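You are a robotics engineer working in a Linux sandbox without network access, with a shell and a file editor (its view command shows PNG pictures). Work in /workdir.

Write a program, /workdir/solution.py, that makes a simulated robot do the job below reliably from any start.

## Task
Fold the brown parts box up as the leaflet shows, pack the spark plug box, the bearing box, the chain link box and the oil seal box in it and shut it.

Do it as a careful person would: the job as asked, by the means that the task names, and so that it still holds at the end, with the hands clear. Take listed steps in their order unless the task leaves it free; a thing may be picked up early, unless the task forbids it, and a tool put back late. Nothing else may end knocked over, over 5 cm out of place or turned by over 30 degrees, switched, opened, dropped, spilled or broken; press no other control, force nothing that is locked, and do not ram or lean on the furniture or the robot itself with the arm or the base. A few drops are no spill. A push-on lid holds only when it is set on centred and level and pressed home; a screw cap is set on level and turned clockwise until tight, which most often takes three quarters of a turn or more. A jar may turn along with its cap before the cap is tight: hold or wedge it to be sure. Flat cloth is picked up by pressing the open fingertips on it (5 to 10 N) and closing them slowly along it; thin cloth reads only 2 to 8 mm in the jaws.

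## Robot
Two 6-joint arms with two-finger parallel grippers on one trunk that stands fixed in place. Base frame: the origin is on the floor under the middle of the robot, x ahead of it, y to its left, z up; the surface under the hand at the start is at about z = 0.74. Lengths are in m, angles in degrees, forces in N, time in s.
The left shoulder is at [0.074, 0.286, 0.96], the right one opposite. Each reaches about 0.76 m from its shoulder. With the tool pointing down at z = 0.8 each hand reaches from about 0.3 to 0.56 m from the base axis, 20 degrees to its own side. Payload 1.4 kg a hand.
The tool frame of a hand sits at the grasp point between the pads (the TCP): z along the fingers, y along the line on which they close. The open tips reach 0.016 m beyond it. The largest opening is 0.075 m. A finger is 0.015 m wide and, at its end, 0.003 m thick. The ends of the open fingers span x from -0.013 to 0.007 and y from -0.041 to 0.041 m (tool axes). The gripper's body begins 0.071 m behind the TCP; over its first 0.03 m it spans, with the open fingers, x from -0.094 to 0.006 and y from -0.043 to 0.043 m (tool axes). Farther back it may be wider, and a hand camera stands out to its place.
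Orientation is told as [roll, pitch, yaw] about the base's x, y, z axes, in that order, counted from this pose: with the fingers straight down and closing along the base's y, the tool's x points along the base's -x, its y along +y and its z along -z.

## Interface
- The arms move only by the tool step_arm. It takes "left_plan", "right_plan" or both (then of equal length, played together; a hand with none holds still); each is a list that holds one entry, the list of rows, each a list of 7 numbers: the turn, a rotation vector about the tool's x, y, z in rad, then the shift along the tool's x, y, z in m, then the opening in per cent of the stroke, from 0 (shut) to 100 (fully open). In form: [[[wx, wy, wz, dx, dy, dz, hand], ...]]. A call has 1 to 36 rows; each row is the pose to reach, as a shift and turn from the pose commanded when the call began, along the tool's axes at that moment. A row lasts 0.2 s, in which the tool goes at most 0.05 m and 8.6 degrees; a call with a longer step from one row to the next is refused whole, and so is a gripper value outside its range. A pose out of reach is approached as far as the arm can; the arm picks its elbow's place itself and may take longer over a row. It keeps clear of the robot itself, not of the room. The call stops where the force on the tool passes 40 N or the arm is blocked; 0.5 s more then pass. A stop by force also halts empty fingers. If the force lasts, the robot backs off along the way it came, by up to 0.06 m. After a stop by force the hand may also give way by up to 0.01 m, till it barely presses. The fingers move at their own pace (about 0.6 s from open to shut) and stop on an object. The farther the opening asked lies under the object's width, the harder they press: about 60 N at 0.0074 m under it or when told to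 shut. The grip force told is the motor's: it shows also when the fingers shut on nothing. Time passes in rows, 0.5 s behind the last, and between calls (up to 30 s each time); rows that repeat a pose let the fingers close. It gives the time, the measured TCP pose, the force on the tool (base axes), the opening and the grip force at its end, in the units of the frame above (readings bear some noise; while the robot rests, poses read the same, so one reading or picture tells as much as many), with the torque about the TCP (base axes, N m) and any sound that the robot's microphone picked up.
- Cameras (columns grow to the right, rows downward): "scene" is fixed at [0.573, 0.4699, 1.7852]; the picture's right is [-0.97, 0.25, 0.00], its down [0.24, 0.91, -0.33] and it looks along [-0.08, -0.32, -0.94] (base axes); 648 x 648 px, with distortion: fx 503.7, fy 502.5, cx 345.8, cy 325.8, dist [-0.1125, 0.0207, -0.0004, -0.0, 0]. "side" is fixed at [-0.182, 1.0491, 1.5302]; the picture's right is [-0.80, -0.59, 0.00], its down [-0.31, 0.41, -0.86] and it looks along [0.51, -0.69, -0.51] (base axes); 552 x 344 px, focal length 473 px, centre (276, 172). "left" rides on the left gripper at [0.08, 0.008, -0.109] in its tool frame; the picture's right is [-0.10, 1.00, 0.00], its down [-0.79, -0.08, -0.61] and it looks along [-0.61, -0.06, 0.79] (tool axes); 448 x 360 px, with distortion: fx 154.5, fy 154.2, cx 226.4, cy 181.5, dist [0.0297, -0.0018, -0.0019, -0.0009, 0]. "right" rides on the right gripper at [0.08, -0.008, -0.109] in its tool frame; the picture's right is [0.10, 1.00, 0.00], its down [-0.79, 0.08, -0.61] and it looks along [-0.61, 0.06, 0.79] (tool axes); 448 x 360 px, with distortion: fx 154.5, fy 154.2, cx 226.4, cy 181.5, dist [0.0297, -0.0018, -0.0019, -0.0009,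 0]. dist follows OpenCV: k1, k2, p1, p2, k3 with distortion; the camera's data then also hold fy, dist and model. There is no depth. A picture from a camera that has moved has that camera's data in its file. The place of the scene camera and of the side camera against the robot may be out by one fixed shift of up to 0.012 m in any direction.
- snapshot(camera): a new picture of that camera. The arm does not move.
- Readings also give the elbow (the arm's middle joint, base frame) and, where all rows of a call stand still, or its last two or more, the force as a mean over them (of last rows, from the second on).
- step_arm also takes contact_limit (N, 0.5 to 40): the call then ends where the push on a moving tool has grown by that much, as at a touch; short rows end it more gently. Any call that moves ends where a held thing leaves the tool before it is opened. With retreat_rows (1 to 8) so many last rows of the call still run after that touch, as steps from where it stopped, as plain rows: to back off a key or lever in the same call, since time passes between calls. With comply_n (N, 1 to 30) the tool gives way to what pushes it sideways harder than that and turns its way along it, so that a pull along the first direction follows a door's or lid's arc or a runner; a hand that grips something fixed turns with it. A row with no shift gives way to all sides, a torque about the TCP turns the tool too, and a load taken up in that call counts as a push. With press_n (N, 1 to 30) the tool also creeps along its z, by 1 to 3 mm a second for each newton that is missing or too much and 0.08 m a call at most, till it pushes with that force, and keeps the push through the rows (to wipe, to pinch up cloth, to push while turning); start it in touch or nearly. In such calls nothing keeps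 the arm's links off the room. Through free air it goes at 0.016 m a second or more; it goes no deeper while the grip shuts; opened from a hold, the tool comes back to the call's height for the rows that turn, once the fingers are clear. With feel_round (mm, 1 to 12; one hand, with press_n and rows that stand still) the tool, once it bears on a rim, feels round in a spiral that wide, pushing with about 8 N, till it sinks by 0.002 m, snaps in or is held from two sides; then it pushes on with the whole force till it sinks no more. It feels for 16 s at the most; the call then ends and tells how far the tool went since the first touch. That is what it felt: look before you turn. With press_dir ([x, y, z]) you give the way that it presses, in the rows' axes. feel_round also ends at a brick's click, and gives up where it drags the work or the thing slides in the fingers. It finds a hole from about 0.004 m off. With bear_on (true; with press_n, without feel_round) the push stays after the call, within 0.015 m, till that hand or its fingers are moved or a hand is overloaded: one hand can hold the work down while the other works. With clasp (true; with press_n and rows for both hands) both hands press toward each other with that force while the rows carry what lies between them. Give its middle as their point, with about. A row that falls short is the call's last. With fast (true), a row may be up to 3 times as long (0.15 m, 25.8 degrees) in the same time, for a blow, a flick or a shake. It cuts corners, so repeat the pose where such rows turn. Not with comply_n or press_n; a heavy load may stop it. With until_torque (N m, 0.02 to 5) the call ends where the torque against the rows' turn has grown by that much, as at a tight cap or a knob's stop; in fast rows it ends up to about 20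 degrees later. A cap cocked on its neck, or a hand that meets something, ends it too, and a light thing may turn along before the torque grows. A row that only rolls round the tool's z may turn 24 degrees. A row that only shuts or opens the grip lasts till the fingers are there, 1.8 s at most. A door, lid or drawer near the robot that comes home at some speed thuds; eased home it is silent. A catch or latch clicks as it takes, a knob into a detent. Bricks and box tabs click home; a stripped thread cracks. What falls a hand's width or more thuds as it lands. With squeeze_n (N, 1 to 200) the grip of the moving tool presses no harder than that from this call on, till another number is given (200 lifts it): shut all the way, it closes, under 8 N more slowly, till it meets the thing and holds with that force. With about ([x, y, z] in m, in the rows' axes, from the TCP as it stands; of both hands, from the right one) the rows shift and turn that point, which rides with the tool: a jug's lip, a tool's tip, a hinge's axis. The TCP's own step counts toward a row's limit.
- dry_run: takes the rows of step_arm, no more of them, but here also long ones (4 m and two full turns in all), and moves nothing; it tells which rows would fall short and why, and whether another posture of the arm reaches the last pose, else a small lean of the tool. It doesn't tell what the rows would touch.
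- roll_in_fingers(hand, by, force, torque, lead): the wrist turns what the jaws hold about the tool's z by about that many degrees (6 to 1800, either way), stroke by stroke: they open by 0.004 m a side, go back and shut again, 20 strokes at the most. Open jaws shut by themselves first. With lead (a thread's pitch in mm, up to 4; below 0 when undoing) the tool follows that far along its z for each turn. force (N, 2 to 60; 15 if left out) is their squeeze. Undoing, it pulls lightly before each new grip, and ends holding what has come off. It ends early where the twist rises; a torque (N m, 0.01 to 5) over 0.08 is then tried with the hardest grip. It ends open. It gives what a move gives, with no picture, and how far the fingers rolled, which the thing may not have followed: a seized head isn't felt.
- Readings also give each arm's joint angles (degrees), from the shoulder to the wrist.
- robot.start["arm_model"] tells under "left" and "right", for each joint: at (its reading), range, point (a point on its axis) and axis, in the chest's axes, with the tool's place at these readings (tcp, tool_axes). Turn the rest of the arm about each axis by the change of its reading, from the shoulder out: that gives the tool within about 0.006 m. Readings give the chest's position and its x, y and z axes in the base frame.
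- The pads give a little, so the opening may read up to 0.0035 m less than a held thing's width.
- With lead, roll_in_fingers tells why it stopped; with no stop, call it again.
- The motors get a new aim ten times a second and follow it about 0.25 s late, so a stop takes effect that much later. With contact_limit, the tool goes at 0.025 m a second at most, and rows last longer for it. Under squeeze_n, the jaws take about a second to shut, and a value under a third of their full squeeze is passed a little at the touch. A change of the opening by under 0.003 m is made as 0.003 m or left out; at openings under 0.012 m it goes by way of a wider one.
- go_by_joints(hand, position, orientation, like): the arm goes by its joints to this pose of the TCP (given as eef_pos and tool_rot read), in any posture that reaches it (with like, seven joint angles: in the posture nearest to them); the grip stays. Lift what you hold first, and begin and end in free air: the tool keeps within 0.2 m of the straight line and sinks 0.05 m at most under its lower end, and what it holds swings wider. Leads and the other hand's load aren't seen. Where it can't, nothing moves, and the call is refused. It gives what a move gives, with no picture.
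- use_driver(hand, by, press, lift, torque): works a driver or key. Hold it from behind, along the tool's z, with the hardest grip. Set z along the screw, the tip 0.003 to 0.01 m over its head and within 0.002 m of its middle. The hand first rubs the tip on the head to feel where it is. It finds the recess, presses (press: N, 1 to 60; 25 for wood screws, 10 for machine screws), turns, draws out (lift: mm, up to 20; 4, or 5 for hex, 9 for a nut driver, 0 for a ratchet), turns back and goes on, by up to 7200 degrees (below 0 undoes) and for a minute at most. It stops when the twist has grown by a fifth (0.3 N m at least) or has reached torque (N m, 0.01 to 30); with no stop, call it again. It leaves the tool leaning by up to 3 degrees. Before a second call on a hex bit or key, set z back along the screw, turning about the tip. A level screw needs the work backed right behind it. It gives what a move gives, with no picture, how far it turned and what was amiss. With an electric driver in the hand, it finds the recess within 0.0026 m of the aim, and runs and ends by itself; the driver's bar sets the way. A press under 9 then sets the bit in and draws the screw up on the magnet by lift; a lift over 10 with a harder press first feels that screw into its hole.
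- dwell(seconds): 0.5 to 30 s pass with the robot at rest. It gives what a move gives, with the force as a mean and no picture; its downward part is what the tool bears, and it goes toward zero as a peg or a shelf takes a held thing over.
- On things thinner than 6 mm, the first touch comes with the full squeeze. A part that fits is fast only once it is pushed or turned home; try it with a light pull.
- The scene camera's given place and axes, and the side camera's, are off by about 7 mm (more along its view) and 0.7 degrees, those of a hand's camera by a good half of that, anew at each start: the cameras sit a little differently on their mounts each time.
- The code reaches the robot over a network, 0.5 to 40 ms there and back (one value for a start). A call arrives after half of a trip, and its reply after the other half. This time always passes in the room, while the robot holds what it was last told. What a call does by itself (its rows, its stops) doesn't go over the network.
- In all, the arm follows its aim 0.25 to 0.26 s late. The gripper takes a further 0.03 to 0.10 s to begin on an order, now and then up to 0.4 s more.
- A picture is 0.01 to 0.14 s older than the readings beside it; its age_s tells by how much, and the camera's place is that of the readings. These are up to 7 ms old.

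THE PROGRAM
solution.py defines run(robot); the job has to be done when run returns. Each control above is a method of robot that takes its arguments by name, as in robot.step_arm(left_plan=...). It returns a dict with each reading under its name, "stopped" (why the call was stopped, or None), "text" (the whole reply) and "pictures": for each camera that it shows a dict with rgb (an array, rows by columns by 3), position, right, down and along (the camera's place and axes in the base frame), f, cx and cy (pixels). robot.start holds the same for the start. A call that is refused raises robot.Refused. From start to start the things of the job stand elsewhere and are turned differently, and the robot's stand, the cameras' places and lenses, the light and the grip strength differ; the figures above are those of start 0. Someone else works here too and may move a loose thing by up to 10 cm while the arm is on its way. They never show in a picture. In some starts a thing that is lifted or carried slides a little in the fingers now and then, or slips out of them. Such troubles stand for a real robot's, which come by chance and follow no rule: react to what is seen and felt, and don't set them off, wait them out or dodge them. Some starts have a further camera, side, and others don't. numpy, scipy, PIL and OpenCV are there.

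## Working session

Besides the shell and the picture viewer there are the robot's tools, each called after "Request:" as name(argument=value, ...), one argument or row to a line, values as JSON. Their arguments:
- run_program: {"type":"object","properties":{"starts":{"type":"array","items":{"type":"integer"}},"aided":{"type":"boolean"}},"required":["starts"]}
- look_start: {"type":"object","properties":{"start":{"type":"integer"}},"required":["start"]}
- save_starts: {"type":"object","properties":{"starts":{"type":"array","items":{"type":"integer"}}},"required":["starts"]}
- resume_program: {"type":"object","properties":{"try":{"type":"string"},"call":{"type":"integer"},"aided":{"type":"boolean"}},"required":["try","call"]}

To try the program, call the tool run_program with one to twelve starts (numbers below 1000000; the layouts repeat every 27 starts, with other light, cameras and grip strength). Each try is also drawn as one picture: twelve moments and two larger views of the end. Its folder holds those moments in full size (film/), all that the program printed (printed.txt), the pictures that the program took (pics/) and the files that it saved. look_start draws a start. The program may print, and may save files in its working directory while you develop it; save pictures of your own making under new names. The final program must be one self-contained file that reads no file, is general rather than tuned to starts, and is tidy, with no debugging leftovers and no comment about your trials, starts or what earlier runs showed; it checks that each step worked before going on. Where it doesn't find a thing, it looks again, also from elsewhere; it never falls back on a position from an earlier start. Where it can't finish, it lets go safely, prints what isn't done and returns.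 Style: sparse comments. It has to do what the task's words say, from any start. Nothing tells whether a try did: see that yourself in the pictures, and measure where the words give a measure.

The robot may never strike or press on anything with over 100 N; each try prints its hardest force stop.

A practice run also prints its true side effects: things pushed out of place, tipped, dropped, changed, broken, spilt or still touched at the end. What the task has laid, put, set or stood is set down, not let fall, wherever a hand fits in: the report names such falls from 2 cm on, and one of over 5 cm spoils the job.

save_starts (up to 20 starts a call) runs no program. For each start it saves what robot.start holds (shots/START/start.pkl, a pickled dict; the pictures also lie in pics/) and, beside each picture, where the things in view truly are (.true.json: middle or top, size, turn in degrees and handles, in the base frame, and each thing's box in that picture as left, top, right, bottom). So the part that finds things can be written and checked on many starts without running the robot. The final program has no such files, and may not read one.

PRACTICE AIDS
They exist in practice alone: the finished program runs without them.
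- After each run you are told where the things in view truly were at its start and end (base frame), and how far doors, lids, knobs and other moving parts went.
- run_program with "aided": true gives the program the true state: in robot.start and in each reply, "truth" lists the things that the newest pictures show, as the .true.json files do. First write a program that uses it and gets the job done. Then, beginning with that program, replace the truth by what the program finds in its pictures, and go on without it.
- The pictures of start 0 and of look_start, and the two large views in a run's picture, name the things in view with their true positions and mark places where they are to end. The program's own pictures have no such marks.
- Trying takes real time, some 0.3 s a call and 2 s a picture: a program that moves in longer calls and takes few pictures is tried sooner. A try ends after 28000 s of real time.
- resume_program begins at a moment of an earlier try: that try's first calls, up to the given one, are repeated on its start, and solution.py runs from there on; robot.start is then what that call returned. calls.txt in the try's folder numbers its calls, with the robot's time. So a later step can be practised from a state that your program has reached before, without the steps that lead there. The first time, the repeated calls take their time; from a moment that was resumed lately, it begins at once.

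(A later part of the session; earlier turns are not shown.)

Request:
run_program(
  starts=[136,137,138,139,140,141,142,143,144,145,146,147],
)

```text
start 136: the program ran to its end; ended at 784 s after 467 calls; force stops 0; side effects: none; picture: runs/102_start136/film.png
truly, at the start (base frame, m): brown parts box middle [0.382, 0.021, 0.741], turned -78.0 degrees; spark plug box middle [0.407, -0.291, 0.76], turned -31.0 degrees; brown parts box inside top [0.383, 0.021, 0.743], turned -78.0 degrees; bearing box middle [0.48, -0.334, 0.758], turned -31.0 degrees; chain link box middle [0.466, -0.191, 0.758], turned -31.0 degrees; oil seal box middle [0.539, -0.235, 0.757], turned -31.0 degrees; brown parts box wall top middle [0.258, -0.005, 0.741], turned to -0.0 degrees (shut 90.0, open 0.0); brown parts box front wall middle [0.286, 0.001, 0.741], turned to -0.0 degrees (shut 90.0, open 0.0); brown parts box inner wall middle [0.231, -0.011, 0.741], turned to -0.0 degrees (shut 90.0, open 0.0); brown parts box right front ear middle [0.312, -0.119, 0.741], turned to -0.0 degrees (shut 90.0, open 0.0); brown parts box left front ear middle [0.261, 0.12, 0.741], turned to -0.0 degrees (shut 90.0, open 0.0); brown parts box right side middle [0.407, -0.098, 0.741], turned to 0.0 degrees (shut 90.0, open 0.0); brown parts box left side middle [0.356, 0.14, 0.741], turned to 0.0 degrees (shut 90.0, open 0.0); order board middle [0.475, -0.264, 0.744], turned -31.0 degrees; brown parts box back wall middle [0.477, 0.041, 0.741], turned to -0.0 degrees (shut 90.0, open 0.0); brown parts box right back ear middle [0.502, -0.078, 0.741], turned to 0.0 degrees (shut 90.0, open 0.0)
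truly, at the end (base frame, m): brown parts box middle [0.353, 0.0, 0.741], turned -76.0 degrees; spark plug box middle [0.317, 0.025, 0.754], turned 14.0 degrees; brown parts box inside top [0.354, 0.001, 0.743], turned -76.0 degrees; bearing box middle [0.364, 0.05, 0.752], turned 103.0 degrees; chain link box middle [0.396, 0.0, 0.752], turned 14.0 degrees; oil seal box middle [0.348, -0.052, 0.751], turned 13.0 degrees; brown parts box right front ear middle [0.303, -0.081, 0.766], turned to 89.6 degrees (shut 90.0, open 0.0); order board middle [0.475, -0.265, 0.744], turned -31.0 degrees; brown parts box left side middle [0.329, 0.094, 0.767], turned to 90.1 degrees (shut 90.0, open 0.0); brown parts box left lid wing middle [0.336, 0.09, 0.77], turned to 94.3 degrees (shut 90.0, open 0.0); brown parts box right side middle [0.376, -0.093, 0.767], turned to 91.5 degrees (shut 90.0, open 0.0); brown parts box right lid wing middle [0.379, -0.086, 0.77], turned to 95.0 degrees (shut 90.0, open 0.0); brown parts box left front ear middle [0.27, 0.049, 0.767], turned to 89.6 degrees (shut 90.0, open 0.0); brown parts box wall top middle [0.286, -0.016, 0.793], turned to 89.9 degrees (shut 90.0, open 0.0); brown parts box left back ear middle [0.403, 0.083, 0.767], turned to 89.5 degrees (shut 90.0, open 0.0); brown parts box front wall middle [0.283, -0.017, 0.767], turned to 89.4 degrees (shut 90.0, open 0.0)
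truly, parts that move: brown parts box wall top turns from 90 (shut) to 0 (open) degrees: -0 at the start, -0 to 98.2 on the way, 89.9 at the end; brown parts box front wall turns from 90 (shut) to 0 (open) degrees: -0 at the start, -0 to 90.6 on the way, 89.4 at the end; brown parts box inner wall turns from 90 (shut) to 0 (open) degrees: -0 at the start, -0 to 110.8 on the way, 89.3 at the end; brown parts box right front ear turns from 90 (shut) to 0 (open) degrees: -0 at the start, -76.3 to 157.8 on the way, 89.6 at the end; brown parts box left front ear turns from 90 (shut) to 0 (open) degrees: -0 at the start, -78 to 156.3 on the way, 89.6 at the end; brown parts box right side turns from 90 (shut) to 0 (open) degrees: 0 at the start, 0 to 160.4 on the way, 91.5 at the end; brown parts box left side turns from 90 (shut) to 0 (open) degrees: 0 at the start, 0 to 160.9 on the way, 90.1 at the end; brown parts box back wall turns from 90 (shut) to 0 (open) degrees: -0 at the start, -2.4 to 90.5 on the way, 87.7 at the end

start 137: the program ran to its end; ended at 870 s after 546 calls; force stops 0; side effects: none; picture: runs/102_start137/film.png
truly, at the start (base frame, m): brown parts box middle [0.522, 0.152, 0.741], turned 30.0 degrees; spark plug box middle [0.427, -0.219, 0.76], turned -25.0 degrees; brown parts box inside top [0.521, 0.153, 0.743], turned 30.0 degrees; bearing box middle [0.504, -0.255, 0.758], turned -25.0 degrees; chain link box middle [0.477, -0.114, 0.758], turned -25.0 degrees; oil seal box middle [0.554, -0.15, 0.757], turned -25.0 degrees; brown parts box left back ear middle [0.367, 0.174, 0.741], turned to 0.0 degrees (shut 90.0, open 0.0); brown parts box left side middle [0.416, 0.09, 0.741], turned to 0.0 degrees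 (shut 90.0, open 0.0); brown parts box left lid wing middle [0.329, 0.262, 0.741], turned to 0.0 degrees (shut 90.0, open 0.0); order board middle [0.493, -0.185, 0.744], turned -25.0 degrees; brown parts box left front ear middle [0.465, 0.006, 0.741], turned to -0.0 degrees (shut 90.0, open 0.0); brown parts box back wall middle [0.473, 0.236, 0.741], turned to -0.0 degrees (shut 90.0, open 0.0); brown parts box lid middle [0.426, 0.315, 0.741], turned to 0.0 degrees (shut 90.0, open 0.0); brown parts box front wall middle [0.57, 0.068, 0.741], turned to -0.0 degrees (shut 90.0, open 0.0); brown parts box wall top middle [0.585, 0.043, 0.741], turned to -0.0 degrees (shut 90.0, open 0.0); brown parts box lid flap middle [0.382, 0.391, 0.741], turned to 0.0 degrees (shut 90.0, open 0.0)
truly, at the end (base frame, m): brown parts box middle [0.349, 0.077, 0.741], turned -84.0 degrees; brown parts box inside top [0.351, 0.077, 0.743], turned -84.0 degrees; bearing box middle [0.367, 0.127, 0.752], turned 6.0 degrees; chain link box middle [0.391, 0.068, 0.752], turned 6.0 degrees; oil seal box middle [0.333, 0.026, 0.751], turned 5.0 degrees; brown parts box left side middle [0.339, 0.172, 0.767], turned to 91.1 degrees (shut 90.0, open 0.0); brown parts box left lid wing middle [0.345, 0.168, 0.77], turned to 93.8 degrees (shut 90.0, open 0.0); brown parts box left front ear middle [0.274, 0.136, 0.766], turned to 89.6 degrees (shut 90.0, open 0.0); brown parts box left back ear middle [0.41, 0.151, 0.766], turned to 89.5 degrees (shut 90.0, open 0.0); brown parts box wall top middle [0.281, 0.07, 0.793], turned to 88.2 degrees (shut 90.0, open 0.0); brown parts box front wall middle [0.278, 0.069, 0.767], turned to 89.4 degrees (shut 90.0, open 0.0); brown parts box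 inner wall middle [0.285, 0.07, 0.768], turned to 91.0 degrees (shut 90.0, open 0.0); brown parts box lid middle [0.356, 0.078, 0.789], turned to 95.1 degrees (shut 90.0, open 0.0); brown parts box lid flap middle [0.29, 0.071, 0.765], turned to 84.6 degrees (shut 90.0, open 0.0); order board middle [0.493, -0.185, 0.744], turned -25.0 degrees; brown parts box back wall middle [0.422, 0.085, 0.767], turned to 87.7 degrees (shut 90.0, open 0.0)
truly, parts that move: brown parts box left back ear turns from 90 (shut) to 0 (open) degrees: 0 at the start, -77.9 to 158.4 on the way, 89.5 at the end; brown parts box left side turns from 90 (shut) to 0 (open) degrees: 0 at the start, 0 to 160.9 on the way, 91.1 at the end; brown parts box left lid wing turns from 90 (shut) to 0 (open) degrees: 0 at the start, 0 to 172 on the way, 93.8 at the end; brown parts box left front ear turns from 90 (shut) to 0 (open) degrees: -0 at the start, -77.9 to 154.1 on the way, 89.6 at the end; brown parts box back wall turns from 90 (shut) to 0 (open) degrees: -0 at the start, -1.2 to 90.5 on the way, 87.7 at the end; brown parts box lid turns from 90 (shut) to 0 (open) degrees: 0 at the start, -6.1 to 95.1 on the way, 95.1 at the end; brown parts box front wall turns from 90 (shut) to 0 (open) degrees: -0 at the start, -0 to 90.6 on the way, 89.4 at the end; brown parts box wall top turns from 90 (shut) to 0 (open) degrees: -0 at the start, -0 to 97.9 on the way, 88.2 at the end
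pack the bearing box: the small box has slipped out

start 138: the program ran to its end; ended at 809 s after 476 calls; force stops 0; side effects: none; picture: runs/102_start138/film.png
truly, at the start (base frame, m): brown parts box middle [0.398, 0.111, 0.741], turned -75.0 degrees; spark plug box middle [0.404, -0.151, 0.76], turned 172.0 degrees; brown parts box inside top [0.399, 0.112, 0.743], turned -75.0 degrees; bearing box middle [0.32, -0.139, 0.758], turned 172.0 degrees; chain link box middle [0.387, -0.266, 0.758], turned 172.0 degrees; oil seal box middle [0.303, -0.254, 0.757], turned 172.0 degrees; brown parts box wall top middle [0.276, 0.078, 0.741], turned to -0.0 degrees (shut 90.0, open 0.0); brown parts box inner wall middle [0.248, 0.071, 0.741], turned to -0.0 degrees (shut 90.0, open 0.0); order board middle [0.351, -0.202, 0.744], turned 172.0 degrees; brown parts box front wall middle [0.304, 0.086, 0.741], turned to -0.0 degrees (shut 90.0, open 0.0); brown parts box right front ear middle [0.335, -0.032, 0.741], turned to -0.0 degrees (shut 90.0, open 0.0); brown parts box left front ear middle [0.272, 0.204, 0.741], turned to -0.0 degrees (shut 90.0, open 0.0); brown parts box right side middle [0.429, -0.007, 0.741], turned to 0.0 degrees (shut 90.0, open 0.0); brown parts box left side middle [0.366, 0.229, 0.741], turned to 0.0 degrees (shut 90.0, open 0.0); brown parts box back wall middle [0.492, 0.136, 0.741], turned to -0.0 degrees (shut 90.0, open 0.0); brown parts box right back ear middle [0.523, 0.018, 0.741], turned to 0.0 degrees (shut 90.0, open 0.0)
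truly, at the end (base frame, m): brown parts box middle [0.355, 0.059, 0.741], turned -78.0 degrees; spark plug box middle [0.317, 0.082, 0.754], turned -168.0 degrees; brown parts box inside top [0.357, 0.059, 0.743], turned -78.0 degrees; bearing box middle [0.365, 0.112, 0.752], turned -167.0 degrees; chain link box middle [0.397, 0.053, 0.752], turned 12.0 degrees; order board middle [0.351, -0.202, 0.744], turned 172.0 degrees; brown parts box left side middle [0.335, 0.153, 0.767], turned to 90.5 degrees (shut 90.0, open 0.0); brown parts box left lid wing middle [0.341, 0.149, 0.77], turned to 93.6 degrees (shut 90.0, open 0.0); brown parts box left front ear middle [0.274, 0.11, 0.767], turned to 89.6 degrees (shut 90.0, open 0.0); brown parts box left back ear middle [0.408, 0.139, 0.767], turned to 89.5 degrees (shut 90.0, open 0.0); brown parts box wall top middle [0.288, 0.044, 0.792], turned to 90.8 degrees (shut 90.0, open 0.0); brown parts box lid middle [0.362, 0.06, 0.789], turned to 95.1 degrees (shut 90.0, open 0.0); brown parts box inner wall middle [0.292, 0.045, 0.767], turned to 88.4 degrees (shut 90.0, open 0.0); brown parts box front wall middle [0.285, 0.044, 0.767], turned to 89.4 degrees (shut 90.0, open 0.0); brown parts box lid flap middle [0.297, 0.046, 0.765], turned to 84.6 degrees (shut 90.0, open 0.0); brown parts box right front ear middle [0.303, -0.021, 0.766], turned to 89.6 degrees (shut 90.0, open 0.0)
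truly, parts that move: brown parts box wall top turns from 90 (shut) to 0 (open) degrees: -0 at the start, -0 to 98.2 on the way, 90.8 at the end; brown parts box inner wall turns from 90 (shut) to 0 (open) degrees: -0 at the start, -0 to 109 on the way, 88.4 at the end; brown parts box front wall turns from 90 (shut) to 0 (open) degrees: -0 at the start, -0 to 90.6 on the way, 89.4 at the end; brown parts box right front ear turns from 90 (shut) to 0 (open) degrees: -0 at the start, -75.3 to 158.4 on the way, 89.6 at the end; brown parts box left front ear turns from 90 (shut) to 0 (open) degrees: -0 at the start, -78.7 to 157.6 on the way, 89.6 at the end; brown parts box right side turns from 90 (shut) to 0 (open) degrees: 0 at the start, 0 to 160.1 on the way, 91.5 at the end; brown parts box left side turns from 90 (shut) to 0 (open) degrees: 0 at the start, 0 to 161.1 on the way, 90.5 at the end; brown parts box back wall turns from 90 (shut) to 0 (open) degrees: -0 at the start, -1.1 to 90.5 on the way, 87.7 at the end

start 139: the program ran to its end; ended at 805 s after 457 calls; force stops 0; side effects: none; picture: runs/102_start139/film.png
truly, at the start (base frame, m): brown parts box middle [0.429, 0.095, 0.741], turned -72.0 degrees; spark plug box middle [0.447, -0.147, 0.76], turned -132.0 degrees; brown parts box inside top [0.431, 0.096, 0.743], turned -72.0 degrees; bearing box middle [0.389, -0.21, 0.758], turned -132.0 degrees; chain link box middle [0.532, -0.225, 0.758], turned -132.0 degrees; oil seal box middle [0.475, -0.288, 0.757], turned -132.0 degrees; brown parts box front wall middle [0.336, 0.066, 0.741], turned to -0.0 degrees (shut 90.0, open 0.0); brown parts box wall top middle [0.309, 0.057, 0.741], turned to -0.0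 degrees (shut 90.0, open 0.0); brown parts box inner wall middle [0.282, 0.048, 0.741], turned to -0.0 degrees (shut 90.0, open 0.0); brown parts box left front ear middle [0.299, 0.182, 0.741], turned to -0.0 degrees (shut 90.0, open 0.0); brown parts box left side middle [0.392, 0.212, 0.741], turned to 0.0 degrees (shut 90.0, open 0.0); brown parts box right front ear middle [0.373, -0.051, 0.741], turned to -0.0 degrees (shut 90.0, open 0.0); brown parts box right side middle [0.466, -0.021, 0.741], turned to 0.0 degrees (shut 90.0, open 0.0); brown parts box back wall middle [0.522, 0.125, 0.741], turned to -0.0 degrees (shut 90.0, open 0.0); order board middle [0.459, -0.219, 0.744], turned -132.0 degrees; brown parts box left back ear middle [0.484, 0.241, 0.741], turned to 0.0 degrees (shut 90.0, open 0.0)
truly, at the end (base frame, m): brown parts box middle [0.32, 0.023, 0.741], turned -71.0 degrees; spark plug box middle [0.277, 0.041, 0.754], turned 18.0 degrees; brown parts box inside top [0.322, 0.023, 0.743], turned -71.0 degrees; bearing box middle [0.322, 0.073, 0.752], turned 19.0 degrees; chain link box middle [0.362, 0.024, 0.752], turned 18.0 degrees; oil seal box middle [0.318, -0.033, 0.751], turned 19.0 degrees; brown parts box left side middle [0.29, 0.114, 0.767], turned to 90.1 degrees (shut 90.0, open 0.0); brown parts box left lid wing middle [0.296, 0.11, 0.77], turned to 93.8 degrees (shut 90.0, open 0.0); brown parts box left back ear middle [0.364, 0.109, 0.767], turned to 89.5 degrees (shut 90.0, open 0.0); order board middle [0.459, -0.219, 0.744], turned -132.0 degrees; brown parts box left front ear middle [0.234, 0.065, 0.767], turned to 89.6 degrees (shut 90.0, open 0.0); brown parts box right front ear middle [0.277, -0.062, 0.766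], turned to 89.6 degrees (shut 90.0, open 0.0); brown parts box right side middle [0.351, -0.068, 0.767], turned to 91.5 degrees (shut 90.0, open 0.0); brown parts box right lid wing middle [0.354, -0.062, 0.77], turned to 94.0 degrees (shut 90.0, open 0.0); brown parts box lid middle [0.327, 0.025, 0.789], turned to 95.1 degrees (shut 90.0, open 0.0); brown parts box wall top middle [0.256, 0.001, 0.792], turned to 91.7 degrees (shut 90.0, open 0.0)
truly, parts that move: brown parts box front wall turns from 90 (shut) to 0 (open) degrees: -0 at the start, -0 to 90.5 on the way, 89.4 at the end; brown parts box wall top turns from 90 (shut) to 0 (open) degrees: -0 at the start, -0 to 98.1 on the way, 91.7 at the end; brown parts box inner wall turns from 90 (shut) to 0 (open) degrees: -0 at the start, -0 to 108.8 on the way, 87.5 at the end; brown parts box left front ear turns from 90 (shut) to 0 (open) degrees: -0 at the start, -78.9 to 157.4 on the way, 89.6 at the end; brown parts box left side turns from 90 (shut) to 0 (open) degrees: 0 at the start, 0 to 161.2 on the way, 90.1 at the end; brown parts box right front ear turns from 90 (shut) to 0 (open) degrees: -0 at the start, -76.5 to 154.7 on the way, 89.6 at the end; brown parts box right side turns from 90 (shut) to 0 (open) degrees: 0 at the start, 0 to 160.5 on the way, 91.5 at the end; brown parts box back wall turns from 90 (shut) to 0 (open) degrees: -0 at the start, -1.1 to 90.5 on the way, 87.7 at the end

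start 140: the program ran to its end; ended at 941 s after 498 calls; force stops 0; side effects: none; picture: runs/102_start140/film.png
truly, at the start (base frame, m): brown parts box middle [0.436, 0.222, 0.741], turned -100.0 degrees; spark plug box middle [0.445, -0.021, 0.76], turned -131.0 degrees; brown parts box inside top [0.438, 0.221, 0.743], turned -100.0 degrees; bearing box middle [0.389, -0.086, 0.758], turned -131.0 degrees; chain link box middle [0.533, -0.097, 0.758], turned -131.0 degrees; oil seal box middle [0.477, -0.161, 0.757], turned -131.0 degrees; brown parts box front wall middle [0.34, 0.238, 0.741], turned to -0.0 degrees (shut 90.0, open 0.0); brown parts box wall top middle [0.312, 0.243, 0.741], turned to -0.0 degrees (shut 90.0, open 0.0); brown parts box inner wall middle [0.284, 0.248, 0.741], turned to -0.0 degrees (shut 90.0, open 0.0); brown parts box right front ear middle [0.319, 0.118, 0.741], turned to -0.0 degrees (shut 90.0, open 0.0); brown parts box right side middle [0.415, 0.101, 0.741], turned to 0.0 degrees (shut 90.0, open 0.0); order board middle [0.459, -0.093, 0.744], turned -131.0 degrees; brown parts box back wall middle [0.532, 0.205, 0.741], turned to -0.0 degrees (shut 90.0, open 0.0); brown parts box left front ear middle [0.36, 0.358, 0.741], turned to -0.0 degrees (shut 90.0, open 0.0); brown parts box left side middle [0.456, 0.342, 0.741], turned to 0.0 degrees (shut 90.0, open 0.0); brown parts box right back ear middle [0.511, 0.085, 0.741], turned to 0.0 degrees (shut 90.0, open 0.0)
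truly, at the end (base frame, m): brown parts box middle [0.326, 0.126, 0.741], turned -74.0 degrees; spark plug box middle [0.286, 0.147, 0.754], turned 18.0 degrees; brown parts box inside top [0.327, 0.126, 0.743], turned -74.0 degrees; bearing box middle [0.333, 0.181, 0.752], turned -72.0 degrees; chain link box middle [0.367, 0.125, 0.752], turned 15.0 degrees; oil seal box middle [0.319, 0.075, 0.751], turned 14.0 degrees; brown parts box left side middle [0.299, 0.218, 0.767], turned to 90.1 degrees (shut 90.0, open 0.0); brown parts box left lid wing middle [0.305, 0.214, 0.771], turned to 94.3 degrees (shut 90.0, open 0.0); brown parts box left front ear middle [0.241, 0.171, 0.767], turned to 89.6 degrees (shut 90.0, open 0.0); brown parts box left back ear middle [0.372, 0.21, 0.767], turned to 89.5 degrees (shut 90.0, open 0.0); brown parts box wall top middle [0.26, 0.107, 0.793], turned to 90.4 degrees (shut 90.0, open 0.0); brown parts box lid middle [0.333, 0.128, 0.79], turned to 94.4 degrees (shut 90.0, open 0.0); brown parts box inner wall middle [0.264, 0.108, 0.767], turned to 88.8 degrees (shut 90.0, open 0.0); brown parts box lid flap middle [0.268, 0.109, 0.766], turned to 85.3 degrees (shut 90.0, open 0.0); brown parts box front wall middle [0.257, 0.106, 0.767], turned to 89.4 degrees (shut 90.0, open 0.0); brown parts box back wall middle [0.396, 0.146, 0.767], turned to 87.7 degrees (shut 90.0, open 0.0)
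truly, parts that move: brown parts box front wall turns from 90 (shut) to 0 (open) degrees: -0 at the start, -0 to 90.6 on the way, 89.4 at the end; brown parts box wall top turns from 90 (shut) to 0 (open) degrees: -0 at the start, -0 to 97.9 on the way, 90.4 at the end; brown parts box inner wall turns from 90 (shut) to 0 (open) degrees: -0 at the start, -0 to 108.8 on the way, 88.8 at the end; brown parts box right front ear turns from 90 (shut) to 0 (open) degrees: -0 at the start, -76.6 to 159.5 on the way, 89.6 at the end; brown parts box right side turns from 90 (shut) to 0 (open) degrees: 0 at the start, 0 to 160.5 on the way, 91.5 at the end; brown parts box back wall turns from 90 (shut) to 0 (open) degrees: -0 at the start, -32.9 to 90.5 on the way, 87.7 at the end; brown parts box left front ear turns from 90 (shut) to 0 (open) degrees: -0 at the start, -78.3 to 155.2 on the way, 89.6 at the end; brown parts box left side turns from 90 (shut) to 0 (open) degrees: 0 at the start, 0 to 161 on the way, 90.1 at the end

start 141: the program ran to its end; ended at 856 s after 505 calls; force stops 0; side effects: none; picture: runs/102_start141/film.png
truly, at the start (base frame, m): brown parts box middle [0.481, 0.172, 0.741], turned -90.0 degrees; spark plug box middle [0.259, -0.231, 0.76], turned -13.0 degrees; brown parts box inside top [0.482, 0.172, 0.743], turned -90.0 degrees; bearing box middle [0.342, -0.249, 0.758], turned -13.0 degrees; chain link box middle [0.285, -0.118, 0.758], turned -13.0 degrees; oil seal box middle [0.368, -0.136, 0.757], turned -13.0 degrees; order board middle [0.316, -0.184, 0.744], turned -13.0 degrees; brown parts box right front ear middle [0.383, 0.051, 0.741], turned to -0.0 degrees (shut 90.0, open 0.0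); brown parts box inner wall middle [0.326, 0.173, 0.741], turned to -0.0 degrees (shut 90.0, open 0.0); brown parts box wall top middle [0.355, 0.173, 0.741], turned to -0.0 degrees (shut 90.0, open 0.0); brown parts box front wall middle [0.383, 0.173, 0.741], turned to -0.0 degrees (shut 90.0, open 0.0); brown parts box right side middle [0.48, 0.05, 0.741], turned to 0.0 degrees (shut 90.0, open 0.0); brown parts box left front ear middle [0.384, 0.295, 0.741], turned to -0.0 degrees (shut 90.0, open 0.0); brown parts box right back ear middle [0.577, 0.05, 0.741], turned to 0.0 degrees (shut 90.0, open 0.0); brown parts box left side middle [0.481, 0.294, 0.741], turned to 0.0 degrees (shut 90.0, open 0.0); brown parts box back wall middle [0.578, 0.172, 0.741], turned to -0.0 degrees (shut 90.0, open 0.0)
truly, at the end (base frame, m): brown parts box middle [0.404, 0.033, 0.741], turned -109.0 degrees; spark plug box middle [0.388, 0.071, 0.754], turned -21.0 degrees; brown parts box inside top [0.406, 0.033, 0.743], turned -109.0 degrees; bearing box middle [0.444, 0.073, 0.752], turned -21.0 degrees; chain link box middle [0.44, 0.01, 0.752], turned -20.0 degrees; oil seal box middle [0.371, -0.009, 0.751], turned -19.0 degrees; order board middle [0.316, -0.184, 0.744], turned -13.0 degrees; brown parts box left front ear middle [0.362, 0.119, 0.767], turned to 89.6 degrees (shut 90.0, open 0.0); brown parts box wall top middle [0.34, 0.056, 0.793], turned to 85.4 degrees (shut 90.0, open 0.0); brown parts box left side middle [0.436, 0.124, 0.767], turned to 89.5 degrees (shut 90.0, open 0.0); brown parts box left lid wing middle [0.439, 0.117, 0.771], turned to 93.5 degrees (shut 90.0, open 0.0); brown parts box front wall middle [0.337, 0.057, 0.767], turned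 to 89.4 degrees (shut 90.0, open 0.0); brown parts box inner wall middle [0.343, 0.055, 0.768], turned to 93.8 degrees (shut 90.0, open 0.0); brown parts box lid flap middle [0.348, 0.053, 0.768], turned to 85.9 degrees (shut 90.0, open 0.0); brown parts box right side middle [0.372, -0.058, 0.767], turned to 89.5 degrees (shut 90.0, open 0.0); brown parts box right lid wing middle [0.379, -0.054, 0.771], turned to 94.0 degrees (shut 90.0, open 0.0)
truly, parts that move: brown parts box right front ear turns from 90 (shut) to 0 (open) degrees: -0 at the start, -76.4 to 157.3 on the way, 89.6 at the end; brown parts box inner wall turns from 90 (shut) to 0 (open) degrees: -0 at the start, -0 to 109.4 on the way, 93.8 at the end; brown parts box wall top turns from 90 (shut) to 0 (open) degrees: -0 at the start, -0 to 97.9 on the way, 85.4 at the end; brown parts box front wall turns from 90 (shut) to 0 (open) degrees: -0 at the start, -0 to 90.5 on the way, 89.4 at the end; brown parts box right side turns from 90 (shut) to 0 (open) degrees: 0 at the start, 0 to 160.5 on the way, 89.5 at the end; brown parts box left front ear turns from 90 (shut) to 0 (open) degrees: -0 at the start, -77.4 to 156.2 on the way, 89.6 at the end; brown parts box right back ear turns from 90 (shut) to 0 (open) degrees: 0 at the start, -76.4 to 159 on the way, 89.5 at the end; brown parts box left side turns from 90 (shut) to 0 (open) degrees: 0 at the start, 0 to 160.8 on the way, 89.5 at the end
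pack the spark plug box: the small box has slipped out

start 142: the program ran to its end; ended at 767 s after 456 calls; force stops 0; side effects: none; picture: runs/102_start142/film.png
truly, at the start (base frame, m): brown parts box middle [0.458, 0.233, 0.741], turned -99.0 degrees; spark plug box middle [0.491, -0.19, 0.76], turned 76.0 degrees; brown parts box inside top [0.46, 0.233, 0.743], turned -99.0 degrees; bearing box middle [0.511, -0.108, 0.758], turned 76.0 degrees; chain link box middle [0.378, -0.162, 0.758], turned 76.0 degrees; oil seal box middle [0.399, -0.08, 0.757], turned 76.0 degrees; brown parts box right front ear middle [0.343, 0.127, 0.741], turned to -0.0 degrees (shut 90.0, open 0.0); brown parts box right side middle [0.44, 0.112, 0.741], turned to 0.0 degrees (shut 90.0, open 0.0); order board middle [0.445, -0.133, 0.744], turned 76.0 degrees; brown parts box wall top middle [0.333, 0.252, 0.741], turned to -0.0 degrees (shut 90.0, open 0.0); brown parts box front wall middle [0.362, 0.248, 0.741], turned to -0.0 degrees (shut 90.0, open 0.0); brown parts box inner wall middle [0.305, 0.256, 0.741], turned to -0.0 degrees (shut 90.0, open 0.0); brown parts box right back ear middle [0.535, 0.098, 0.741], turned to 0.0 degrees (shut 90.0, open 0.0); brown parts box back wall middle [0.554, 0.219, 0.741], turned to -0.0 degrees (shut 90.0, open 0.0); brown parts box left front ear middle [0.38, 0.368, 0.741], turned to -0.0 degrees (shut 90.0, open 0.0); brown parts box left side middle [0.476, 0.354, 0.741], turned to 0.0 degrees (shut 90.0, open 0.0)
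truly, at the end (base frame, m): brown parts box middle [0.355, 0.115, 0.741], turned -90.0 degrees; spark plug box middle [0.325, 0.145, 0.754], turned 180.0 degrees; brown parts box inside top [0.357, 0.115, 0.743], turned -90.0 degrees; bearing box middle [0.375, 0.163, 0.752], turned -177.0 degrees; chain link box middle [0.394, 0.102, 0.752], turned 179.0 degrees; oil seal box middle [0.335, 0.064, 0.751], turned 180.0 degrees; brown parts box left front ear middle [0.287, 0.182, 0.767], turned to 89.6 degrees (shut 90.0, open 0.0); brown parts box left side middle [0.355, 0.211, 0.767], turned to 90.3 degrees (shut 90.0, open 0.0); brown parts box left lid wing middle [0.36, 0.206, 0.77], turned to 94.2 degrees (shut 90.0, open 0.0); brown parts box wall top middle [0.287, 0.115, 0.793], turned to 89.4 degrees (shut 90.0, open 0.0); brown parts box front wall middle [0.283, 0.115, 0.767], turned to 89.4 degrees (shut 90.0, open 0.0); brown parts box inner wall middle [0.29, 0.115, 0.767], turned to 89.8 degrees (shut 90.0, open 0.0); brown parts box lid flap middle [0.295, 0.115, 0.765], turned to 84.7 degrees (shut 90.0, open 0.0); brown parts box lid middle [0.362, 0.115, 0.789], turned to 95.0 degrees (shut 90.0, open 0.0); brown parts box left back ear middle [0.424, 0.183, 0.767], turned to 89.5 degrees (shut 90.0, open 0.0); brown parts box back wall middle [0.428, 0.115, 0.767], turned to 87.7 degrees (shut 90.0, open 0.0)
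truly, parts that move: brown parts box right front ear turns from 90 (shut) to 0 (open) degrees: -0 at the start, -76.3 to 158.3 on the way, 89.6 at the end; brown parts box right side turns from 90 (shut) to 0 (open) degrees: 0 at the start, 0 to 160.4 on the way, 91.5 at the end; brown parts box wall top turns from 90 (shut) to 0 (open) degrees: -0 at the start, -0 to 98.1 on the way, 89.4 at the end; brown parts box front wall turns from 90 (shut) to 0 (open) degrees: -0 at the start, -0 to 90.6 on the way, 89.4 at the end; brown parts box inner wall turns from 90 (shut) to 0 (open) degrees: -0 at the start, -0 to 110.3 on the way, 89.8 at the end; brown parts box right back ear turns from 90 (shut) to 0 (open) degrees: 0 at the start, -76.3 to 158.8 on the way, 89.5 at the end; brown parts box back wall turns from 90 (shut) to 0 (open) degrees: -0 at the start, -1.1 to 90.5 on the way, 87.7 at the end; brown parts box left front ear turns from 90 (shut) to 0 (open) degrees: -0 at the start, -78.9 to 155.4 on the way, 89.6 at the end

start 143: the program ran to its end; ended at 909 s after 571 calls; force stops 0; side effects: none; picture: runs/102_start143/film.png
truly, at the start (base frame, m): brown parts box middle [0.42, 0.176, 0.741], turned 23.0 degrees; spark plug box middle [0.422, -0.169, 0.76], turned -141.0 degrees; brown parts box inside top [0.419, 0.178, 0.743], turned 23.0 degrees; bearing box middle [0.356, -0.223, 0.758], turned -141.0 degrees; chain link box middle [0.496, -0.259, 0.758], turned -141.0 degrees; oil seal box middle [0.43, -0.313, 0.757], turned -141.0 degrees; brown parts box left side middle [0.307, 0.128, 0.741], turned to 0.0 degrees (shut 90.0, open 0.0); brown parts box left front ear middle [0.345, 0.039, 0.741],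 turned to -0.0 degrees (shut 90.0, open 0.0); order board middle [0.424, -0.242, 0.744], turned -141.0 degrees; brown parts box left back ear middle [0.269, 0.218, 0.741], turned to 0.0 degrees (shut 90.0, open 0.0); brown parts box front wall middle [0.458, 0.087, 0.741], turned to -0.0 degrees (shut 90.0, open 0.0); brown parts box wall top middle [0.469, 0.06, 0.741], turned to -0.0 degrees (shut 90.0, open 0.0); brown parts box inner wall middle [0.48, 0.034, 0.741], turned to 0.0 degrees (shut 90.0, open 0.0); brown parts box back wall middle [0.381, 0.266, 0.741], turned to -0.0 degrees (shut 90.0, open 0.0); brown parts box left lid wing middle [0.242, 0.31, 0.741], turned to 0.0 degrees (shut 90.0, open 0.0); brown parts box lid middle [0.345, 0.35, 0.741], turned to -0.0 degrees (shut 90.0, open 0.0)
truly, at the end (base frame, m): brown parts box middle [0.358, 0.045, 0.741], turned -82.0 degrees; spark plug box middle [0.324, 0.071, 0.754], turned 8.0 degrees; brown parts box inside top [0.36, 0.045, 0.743], turned -82.0 degrees; bearing box middle [0.373, 0.096, 0.752], turned -83.0 degrees; chain link box middle [0.4, 0.039, 0.752], turned 7.0 degrees; brown parts box left side middle [0.344, 0.14, 0.767], turned to 90.4 degrees (shut 90.0, open 0.0); order board middle [0.424, -0.242, 0.744], turned -141.0 degrees; brown parts box left lid wing middle [0.35, 0.135, 0.77], turned to 94.3 degrees (shut 90.0, open 0.0); brown parts box left front ear middle [0.281, 0.101, 0.767], turned to 89.6 degrees (shut 90.0, open 0.0); brown parts box left back ear middle [0.416, 0.122, 0.767], turned to 89.5 degrees (shut 90.0, open 0.0); brown parts box wall top middle [0.291, 0.035, 0.792], turned to 91.0 degrees (shut 90.0, open 0.0); brown parts box lid middle [0.365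, 0.046, 0.789], turned to 95.1 degrees (shut 90.0, open 0.0); brown parts box front wall middle [0.287, 0.034, 0.767], turned to 89.4 degrees (shut 90.0, open 0.0); brown parts box inner wall middle [0.294, 0.035, 0.767], turned to 88.2 degrees (shut 90.0, open 0.0); brown parts box lid flap middle [0.299, 0.036, 0.765], turned to 84.6 degrees (shut 90.0, open 0.0); brown parts box right front ear middle [0.3, -0.031, 0.766], turned to 89.6 degrees (shut 90.0, open 0.0)
truly, parts that move: brown parts box left side turns from 90 (shut) to 0 (open) degrees: 0 at the start, 0 to 161.3 on the way, 90.4 at the end; brown parts box left front ear turns from 90 (shut) to 0 (open) degrees: -0 at the start, -78.9 to 158.2 on the way, 89.6 at the end; brown parts box left back ear turns from 90 (shut) to 0 (open) degrees: 0 at the start, -78.9 to 161.3 on the way, 89.5 at the end; brown parts box front wall turns from 90 (shut) to 0 (open) degrees: -0 at the start, -0 to 90.6 on the way, 89.4 at the end; brown parts box wall top turns from 90 (shut) to 0 (open) degrees: -0 at the start, -0 to 97.9 on the way, 91 at the end; brown parts box inner wall turns from 90 (shut) to 0 (open) degrees: 0 at the start, 0 to 108.4 on the way, 88.2 at the end; brown parts box back wall turns from 90 (shut) to 0 (open) degrees: -0 at the start, -1.1 to 90.5 on the way, 87.7 at the end; brown parts box left lid wing turns from 90 (shut) to 0 (open) degrees: 0 at the start, 0 to 172 on the way, 94.3 at the end

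start 144: the program ran to its end; ended at 1209 s after 699 calls; force stops 0; side effects: none; picture: runs/102_start144/film.png
truly, at the start (base frame, m): brown parts box middle [0.494, 0.107, 0.741], turned 2.0 degrees; spark plug box middle [0.557, -0.187, 0.76], turned -159.0 degrees; brown parts box inside top [0.494, 0.109, 0.743], turned 2.0 degrees; bearing box middle [0.478, -0.217, 0.758], turned -159.0 degrees; chain link box middle [0.599, -0.295, 0.758], turned -159.0 degrees; oil seal box middle [0.519, -0.326, 0.757], turned -159.0 degrees; brown parts box left side middle [0.372, 0.102, 0.741], turned to 0.0 degrees (shut 90.0, open 0.0); brown parts box left front ear middle [0.376, 0.004, 0.741], turned to -0.0 degrees (shut 90.0, open 0.0); brown parts box left back ear middle [0.368, 0.198, 0.741], turned to 0.0 degrees (shut 90.0, open 0.0); brown parts box front wall middle [0.498, 0.01, 0.741], turned to -0.0 degrees (shut 90.0, open 0.0); brown parts box left lid wing middle [0.374, 0.294, 0.741], turned to 0.0 degrees (shut 90.0, open 0.0); brown parts box wall top middle [0.499, -0.019, 0.741], turned to -0.0 degrees (shut 90.0, open 0.0); brown parts box back wall middle [0.49, 0.204, 0.741], turned to -0.0 degrees (shut 90.0, open 0.0); brown parts box inner wall middle [0.5, -0.048, 0.741], turned to -0.0 degrees (shut 90.0, open 0.0); brown parts box lid middle [0.486, 0.296, 0.741], turned to 0.0 degrees (shut 90.0, open 0.0); brown parts box right side middle [0.616, 0.112, 0.741], turned to 0.0 degrees (shut 90.0, open 0.0)
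truly, at the end (base frame, m): brown parts box middle [0.378, -0.033, 0.741], turned -80.0 degrees; spark plug box middle [0.34, -0.008, 0.754], turned 10.0 degrees; brown parts box inside top [0.38, -0.033, 0.743], turned -80.0 degrees; bearing box middle [0.391, 0.017, 0.752], turned -80.0 degrees; chain link box middle [0.421, -0.039, 0.752], turned 10.0 degrees; oil seal box middle [0.367, -0.085, 0.751], turned 10.0 degrees; brown parts box right front ear middle [0.322, -0.11, 0.766], turned to 89.6 degrees (shut 90.0, open 0.0); brown parts box right side middle [0.394, -0.127, 0.767], turned to 91.5 degrees (shut 90.0, open 0.0); brown parts box right lid wing middle [0.398, -0.122, 0.77], turned to 92.9 degrees (shut 90.0, open 0.0); brown parts box wall top middle [0.311, -0.044, 0.792], turned to 91.4 degrees (shut 90.0, open 0.0); brown parts box left side middle [0.362, 0.062, 0.767], turned to 90.1 degrees (shut 90.0, open 0.0); brown parts box front wall middle [0.307, -0.045, 0.767], turned to 89.4 degrees (shut 90.0, open 0.0); brown parts box left lid wing middle [0.368, 0.057, 0.77], turned to 94.7 degrees (shut 90.0, open 0.0); brown parts box inner wall middle [0.314, -0.044, 0.767], turned to 87.8 degrees (shut 90.0, open 0.0); brown parts box lid flap middle [0.319, -0.043, 0.765], turned to 84.6 degrees (shut 90.0, open 0.0); order board middle [0.536, -0.257, 0.744], turned -159.0 degrees
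truly, parts that move: brown parts box left side turns from 90 (shut) to 0 (open) degrees: 0 at the start, 0 to 161.5 on the way, 90.1 at the end; brown parts box left front ear turns from 90 (shut) to 0 (open) degrees: -0 at the start, -78.9 to 157.9 on the way, 89.6 at the end; brown parts box left back ear turns from 90 (shut) to 0 (open) degrees: 0 at the start, -78.9 to 159.6 on the way, 89.5 at the end; brown parts box front wall turns from 90 (shut) to 0 (open) degrees: -0 at the start, -0 to 90.6 on the way, 89.4 at the end; brown parts box left lid wing turns from 90 (shut) to 0 (open) degrees: 0 at the start, 0 to 172 on the way, 94.7 at the end; brown parts box wall top turns from 90 (shut) to 0 (open) degrees: -0 at the start, -0 to 97.3 on the way, 91.4 at the end; brown parts box back wall turns from 90 (shut) to 0 (open) degrees: -0 at the start, -1.2 to 90.5 on the way, 87.7 at the end; brown parts box inner wall turns from 90 (shut) to 0 (open) degrees: -0 at the start, -0 to 109.1 on the way, 87.8 at the end
lock the front wall: the front wall's tabs haven't clicked home
lock the front wall: the front wall's tabs haven't clicked home
lock the front wall: the front wall's tabs haven't clicked home
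pack the chain link box: the chain link box isn't in the fingers

start 145: the program ran to its end; ended at 931 s after 548 calls; force stops 0; side effects: none; picture: runs/102_start145/film.png
truly, at the start (base frame, m): brown parts box middle [0.438, 0.142, 0.741], turned -123.0 degrees; spark plug box middle [0.523, -0.195, 0.76], turned 129.0 degrees; brown parts box inside top [0.439, 0.141, 0.743], turned -123.0 degrees; bearing box middle [0.469, -0.128, 0.758], turned 129.0 degrees; chain link box middle [0.432, -0.267, 0.758], turned 129.0 degrees; oil seal box middle [0.379, -0.201, 0.757], turned 129.0 degrees; brown parts box right front ear middle [0.289, 0.094, 0.741], turned to -0.0 degrees (shut 90.0, open 0.0); brown parts box right side middle [0.371, 0.04, 0.741], turned to 0.0 degrees (shut 90.0, open 0.0); brown parts box wall top middle [0.332, 0.211, 0.741], turned to -0.0 degrees (shut 90.0, open 0.0); brown parts box inner wall middle [0.309, 0.227, 0.741], turned to -0.0 degrees (shut 90.0, open 0.0); brown parts box front wall middle [0.357, 0.195, 0.741], turned to -0.0 degrees (shut 90.0, open 0.0); order board middle [0.449, -0.196, 0.744], turned 129.0 degrees; brown parts box right back ear middle [0.452, -0.013, 0.741], turned to 0.0 degrees (shut 90.0, open 0.0); brown parts box left front ear middle [0.423, 0.298, 0.741], turned to -0.0 degrees (shut 90.0, open 0.0); brown parts box back wall middle [0.519, 0.089, 0.741], turned to -0.0 degrees (shut 90.0, open 0.0); brown parts box right lid wing middle [0.538, -0.057, 0.741], turned to 0.0 degrees (shut 90.0, open 0.0)
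truly, at the end (base frame, m): brown parts box middle [0.351, 0.039, 0.741], turned -73.0 degrees; spark plug box middle [0.311, 0.068, 0.754], turned -163.0 degrees; brown parts box inside top [0.353, 0.04, 0.743], turned -73.0 degrees; bearing box middle [0.359, 0.094, 0.752], turned -165.0 degrees; chain link box middle [0.392, 0.045, 0.752], turned -163.0 degrees; oil seal box middle [0.345, -0.009, 0.751], turned -164.0 degrees; brown parts box left side middle [0.323, 0.132, 0.767], turned to 90.1 degrees (shut 90.0, open 0.0); brown parts box left lid wing middle [0.33, 0.127, 0.77], turned to 94.5 degrees (shut 90.0, open 0.0); brown parts box left front ear middle [0.266, 0.084, 0.767], turned to 89.6 degrees (shut 90.0, open 0.0); brown parts box left back ear middle [0.397, 0.124, 0.767], turned to 89.5 degrees (shut 90.0, open 0.0); order board middle [0.449, -0.196, 0.744], turned 129.0 degrees; brown parts box right front ear middle [0.304, -0.044, 0.766], turned to 89.6 degrees (shut 90.0, open 0.0); brown parts box lid middle [0.358, 0.041, 0.789], turned to 95.1 degrees (shut 90.0, open 0.0); brown parts box wall top middle [0.285, 0.02, 0.793], turned to 86.0 degrees (shut 90.0, open 0.0); brown parts box right side middle [0.378, -0.053, 0.767], turned to 91.5 degrees (shut 90.0, open 0.0); brown parts box inner wall middle [0.289, 0.021, 0.768], turned to 93.2 degrees (shut 90.0, open 0.0)
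truly, parts that move: brown parts box right front ear turns from 90 (shut) to 0 (open) degrees: -0 at the start, -78.4 to 158.2 on the way, 89.6 at the end; brown parts box right side turns from 90 (shut) to 0 (open) degrees: 0 at the start, 0 to 161 on the way, 91.5 at the end; brown parts box wall top turns from 90 (shut) to 0 (open) degrees: -0 at the start, -0 to 98 on the way, 86 at the end; brown parts box inner wall turns from 90 (shut) to 0 (open) degrees: -0 at the start, -0 to 110.1 on the way, 93.2 at the end; brown parts box front wall turns from 90 (shut) to 0 (open) degrees: -0 at the start, -0 to 90.6 on the way, 89.5 at the end; brown parts box right back ear turns from 90 (shut) to 0 (open) degrees: 0 at the start, -78.3 to 155.9 on the way, 89.5 at the end; brown parts box left front ear turns from 90 (shut) to 0 (open) degrees: -0 at the start, -77.3 to 156.4 on the way, 89.6 at the end; brown parts box back wall turns from 90 (shut) to 0 (open) degrees: -0 at the start, -1.1 to 90.5 on the way, 87.7 at the end
fold the right side: the side won't come off the table
pack the spark plug box: the spark plug box isn't seen
pack the chain link box: the chain link box isn't in the fingers

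start 146: the program ran to its end; ended at 821 s after 513 calls; force stops 0; side effects: none; picture: runs/102_start146/film.png
truly, at the start (base frame, m): brown parts box middle [0.404, 0.118, 0.741], turned -10.0 degrees; spark plug box middle [0.36, -0.341, 0.76], turned -11.0 degrees; brown parts box inside top [0.404, 0.12, 0.743], turned -10.0 degrees; bearing box middle [0.444, -0.357, 0.758], turned -11.0 degrees; chain link box middle [0.381, -0.227, 0.758], turned -11.0 degrees; oil seal box middle [0.465, -0.243, 0.757], turned -11.0 degrees; order board middle [0.415, -0.292, 0.744], turned -11.0 degrees; brown parts box left front ear middle [0.266, 0.043, 0.741], turned to -0.0 degrees (shut 90.0, open 0.0); brown parts box left side middle [0.283, 0.139, 0.741], turned to 0.0 degrees (shut 90.0, open 0.0); brown parts box front wall middle [0.387, 0.022, 0.741], turned to -0.0 degrees (shut 90.0, open 0.0); brown parts box wall top middle [0.381, -0.006, 0.741], turned to -0.0 degrees (shut 90.0, open 0.0); brown parts box inner wall middle [0.377, -0.034, 0.741], turned to -0.0 degrees (shut 90.0, open 0.0); brown parts box left back ear middle [0.301, 0.235, 0.741], turned to 0.0 degrees (shut 90.0, open 0.0); brown parts box back wall middle [0.421, 0.214, 0.741], turned to -0.0 degrees (shut 90.0, open 0.0); brown parts box right front ear middle [0.507, 0.001, 0.741], turned to -0.0 degrees (shut 90.0, open 0.0); brown parts box right side middle [0.524, 0.096, 0.741], turned to 0.0 degrees (shut 90.0, open 0.0)
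truly, at the end (base frame, m): brown parts box middle [0.385, 0.021, 0.741], turned -84.0 degrees; spark plug box middle [0.353, 0.047, 0.754], turned 5.0 degrees; brown parts box inside top [0.386, 0.021, 0.743], turned -84.0 degrees; chain link box middle [0.43, 0.008, 0.752], turned 5.0 degrees; oil seal box middle [0.373, -0.034, 0.751], turned -176.0 degrees; order board middle [0.415, -0.292, 0.744], turned -11.0 degrees; brown parts box left side middle [0.375, 0.116, 0.767], turned to 90.3 degrees (shut 90.0, open 0.0); brown parts box left lid wing middle [0.381, 0.111, 0.77], turned to 94.6 degrees (shut 90.0, open 0.0); brown parts box left front ear middle [0.31, 0.081, 0.767], turned to 89.6 degrees (shut 90.0, open 0.0); brown parts box right front ear middle [0.323, -0.052, 0.766], turned to 89.6 degrees (shut 90.0, open 0.0); brown parts box right side middle [0.394, -0.075, 0.767], turned to 91.5 degrees (shut 90.0, open 0.0); brown parts box right lid wing middle [0.398, -0.069, 0.77], turned to 94.7 degrees (shut 90.0, open 0.0); brown parts box left back ear middle [0.446, 0.095, 0.767], turned to 89.5 degrees (shut 90.0, open 0.0); brown parts box wall top middle [0.316, 0.014, 0.792], turned to 92.7 degrees (shut 90.0, open 0.0); brown parts box front wall middle [0.313, 0.014, 0.767], turned to 89.5 degrees (shut 90.0, open 0.0); brown parts box inner wall middle [0.32, 0.014, 0.767], turned to 86.4 degrees (shut 90.0, open 0.0)
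truly, parts that move: brown parts box left front ear turns from 90 (shut) to 0 (open) degrees: -0 at the start, -77.8 to 158.2 on the way, 89.6 at the end; brown parts box left side turns from 90 (shut) to 0 (open) degrees: 0 at the start, 0 to 160.9 on the way, 90.3 at the end; brown parts box front wall turns from 90 (shut) to 0 (open) degrees: -0 at the start, -0 to 90.5 on the way, 89.5 at the end; brown parts box wall top turns from 90 (shut) to 0 (open) degrees: -0 at the start, -0 to 98.2 on the way, 92.7 at the end; brown parts box inner wall turns from 90 (shut) to 0 (open) degrees: -0 at the start, -0 to 109.3 on the way, 86.4 at the end; brown parts box left back ear turns from 90 (shut) to 0 (open) degrees: 0 at the start, -77.8 to 158 on the way, 89.5 at the end; brown parts box back wall turns from 90 (shut) to 0 (open) degrees: -0 at the start, -1.4 to 90.5 on the way, 87.7 at the end; brown parts box right front ear turns from 90 (shut) to 0 (open) degrees: -0 at the start, -77.1 to 157.2 on the way, 89.6 at the end

start 147: the program ran to its end; ended at 760 s after 468 calls; force stops 0; side effects: none; picture: runs/102_start147/film.png
truly, at the start (base frame, m): brown parts box middle [0.408, 0.23, 0.741], turned -157.0 degrees; spark plug box middle [0.458, -0.211, 0.76], turned 156.0 degrees; brown parts box inside top [0.408, 0.229, 0.743], turned -157.0 degrees; bearing box middle [0.38, -0.176, 0.758], turned 156.0 degrees; chain link box middle [0.411, -0.317, 0.758], turned 156.0 degrees; oil seal box middle [0.333, -0.282, 0.757], turned 156.0 degrees; order board middle [0.393, -0.246, 0.744], turned 156.0 degrees; brown parts box right back ear middle [0.333, 0.094, 0.741], turned to 0.0 degrees (shut 90.0, open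 0.0); brown parts box right lid wing middle [0.38, 0.01, 0.741], turned to 0.0 degrees (shut 90.0, open 0.0); brown parts box right side middle [0.295, 0.183, 0.741], turned to 0.0 degrees (shut 90.0, open 0.0); brown parts box back wall middle [0.446, 0.141, 0.741], turned to -0.0 degrees (shut 90.0, open 0.0); brown parts box lid middle [0.481, 0.056, 0.741], turned to 0.0 degrees (shut 90.0, open 0.0); brown parts box right front ear middle [0.257, 0.272, 0.741], turned to -0.0 degrees (shut 90.0, open 0.0); brown parts box lid flap middle [0.515, -0.025, 0.741], turned to 0.0 degrees (shut 90.0, open 0.0); brown parts box front wall middle [0.37, 0.32, 0.741], turned to -0.0 degrees (shut 90.0, open 0.0); brown parts box left lid wing middle [0.585, 0.096, 0.741], turned to 0.0 degrees (shut 90.0, open 0.0)
truly, at the end (base frame, m): brown parts box middle [0.359, 0.03, 0.741], turned -87.0 degrees; spark plug box middle [0.328, 0.065, 0.754], turned -179.0 degrees; brown parts box inside top [0.36, 0.03, 0.743], turned -87.0 degrees; bearing box middle [0.379, 0.078, 0.752], turned -88.0 degrees; chain link box middle [0.4, 0.021, 0.752], turned 1.0 degrees; oil seal box middle [0.343, -0.015, 0.751], turned -179.0 degrees; order board middle [0.393, -0.246, 0.744], turned 156.0 degrees; brown parts box left side middle [0.354, 0.126, 0.767], turned to 90.3 degrees (shut 90.0, open 0.0); brown parts box left lid wing middle [0.359, 0.121, 0.77], turned to 93.8 degrees (shut 90.0, open 0.0); brown parts box left front ear middle [0.287, 0.094, 0.767], turned to 89.6 degrees (shut 90.0, open 0.0); brown parts box left back ear middle [0.424, 0.101, 0.767], turned to 89.5 degrees (shut 90.0, open 0.0); brown parts box wall top middle [0.29, 0.027, 0.793], turned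 to 88.7 degrees (shut 90.0, open 0.0); brown parts box front wall middle [0.287, 0.027, 0.767], turned to 89.4 degrees (shut 90.0, open 0.0); brown parts box inner wall middle [0.294, 0.027, 0.768], turned to 90.5 degrees (shut 90.0, open 0.0); brown parts box right side middle [0.363, -0.066, 0.767], turned to 91.5 degrees (shut 90.0, open 0.0); brown parts box lid flap middle [0.299, 0.027, 0.765], turned to 84.6 degrees (shut 90.0, open 0.0)
truly, parts that move: brown parts box right back ear turns from 90 (shut) to 0 (open) degrees: 0 at the start, -77.2 to 155.2 on the way, 89.5 at the end; brown parts box right lid wing turns from 90 (shut) to 0 (open) degrees: 0 at the start, 0 to 172 on the way, 93.6 at the end; brown parts box right side turns from 90 (shut) to 0 (open) degrees: 0 at the start, 0 to 160.7 on the way, 91.5 at the end; brown parts box back wall turns from 90 (shut) to 0 (open) degrees: -0 at the start, -1.3 to 90.5 on the way, 87.7 at the end; brown parts box lid turns from 90 (shut) to 0 (open) degrees: 0 at the start, -3.5 to 95.1 on the way, 95.1 at the end; brown parts box right front ear turns from 90 (shut) to 0 (open) degrees: -0 at the start, -77.3 to 156.3 on the way, 89.6 at the end; brown parts box lid flap turns from 90 (shut) to 0 (open) degrees: 0 at the start, 0 to 122.7 on the way, 84.6 at the end; brown parts box front wall turns from 90 (shut) to 0 (open) degrees: -0 at the start, -0 to 90.6 on the way, 89.4 at the end
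```

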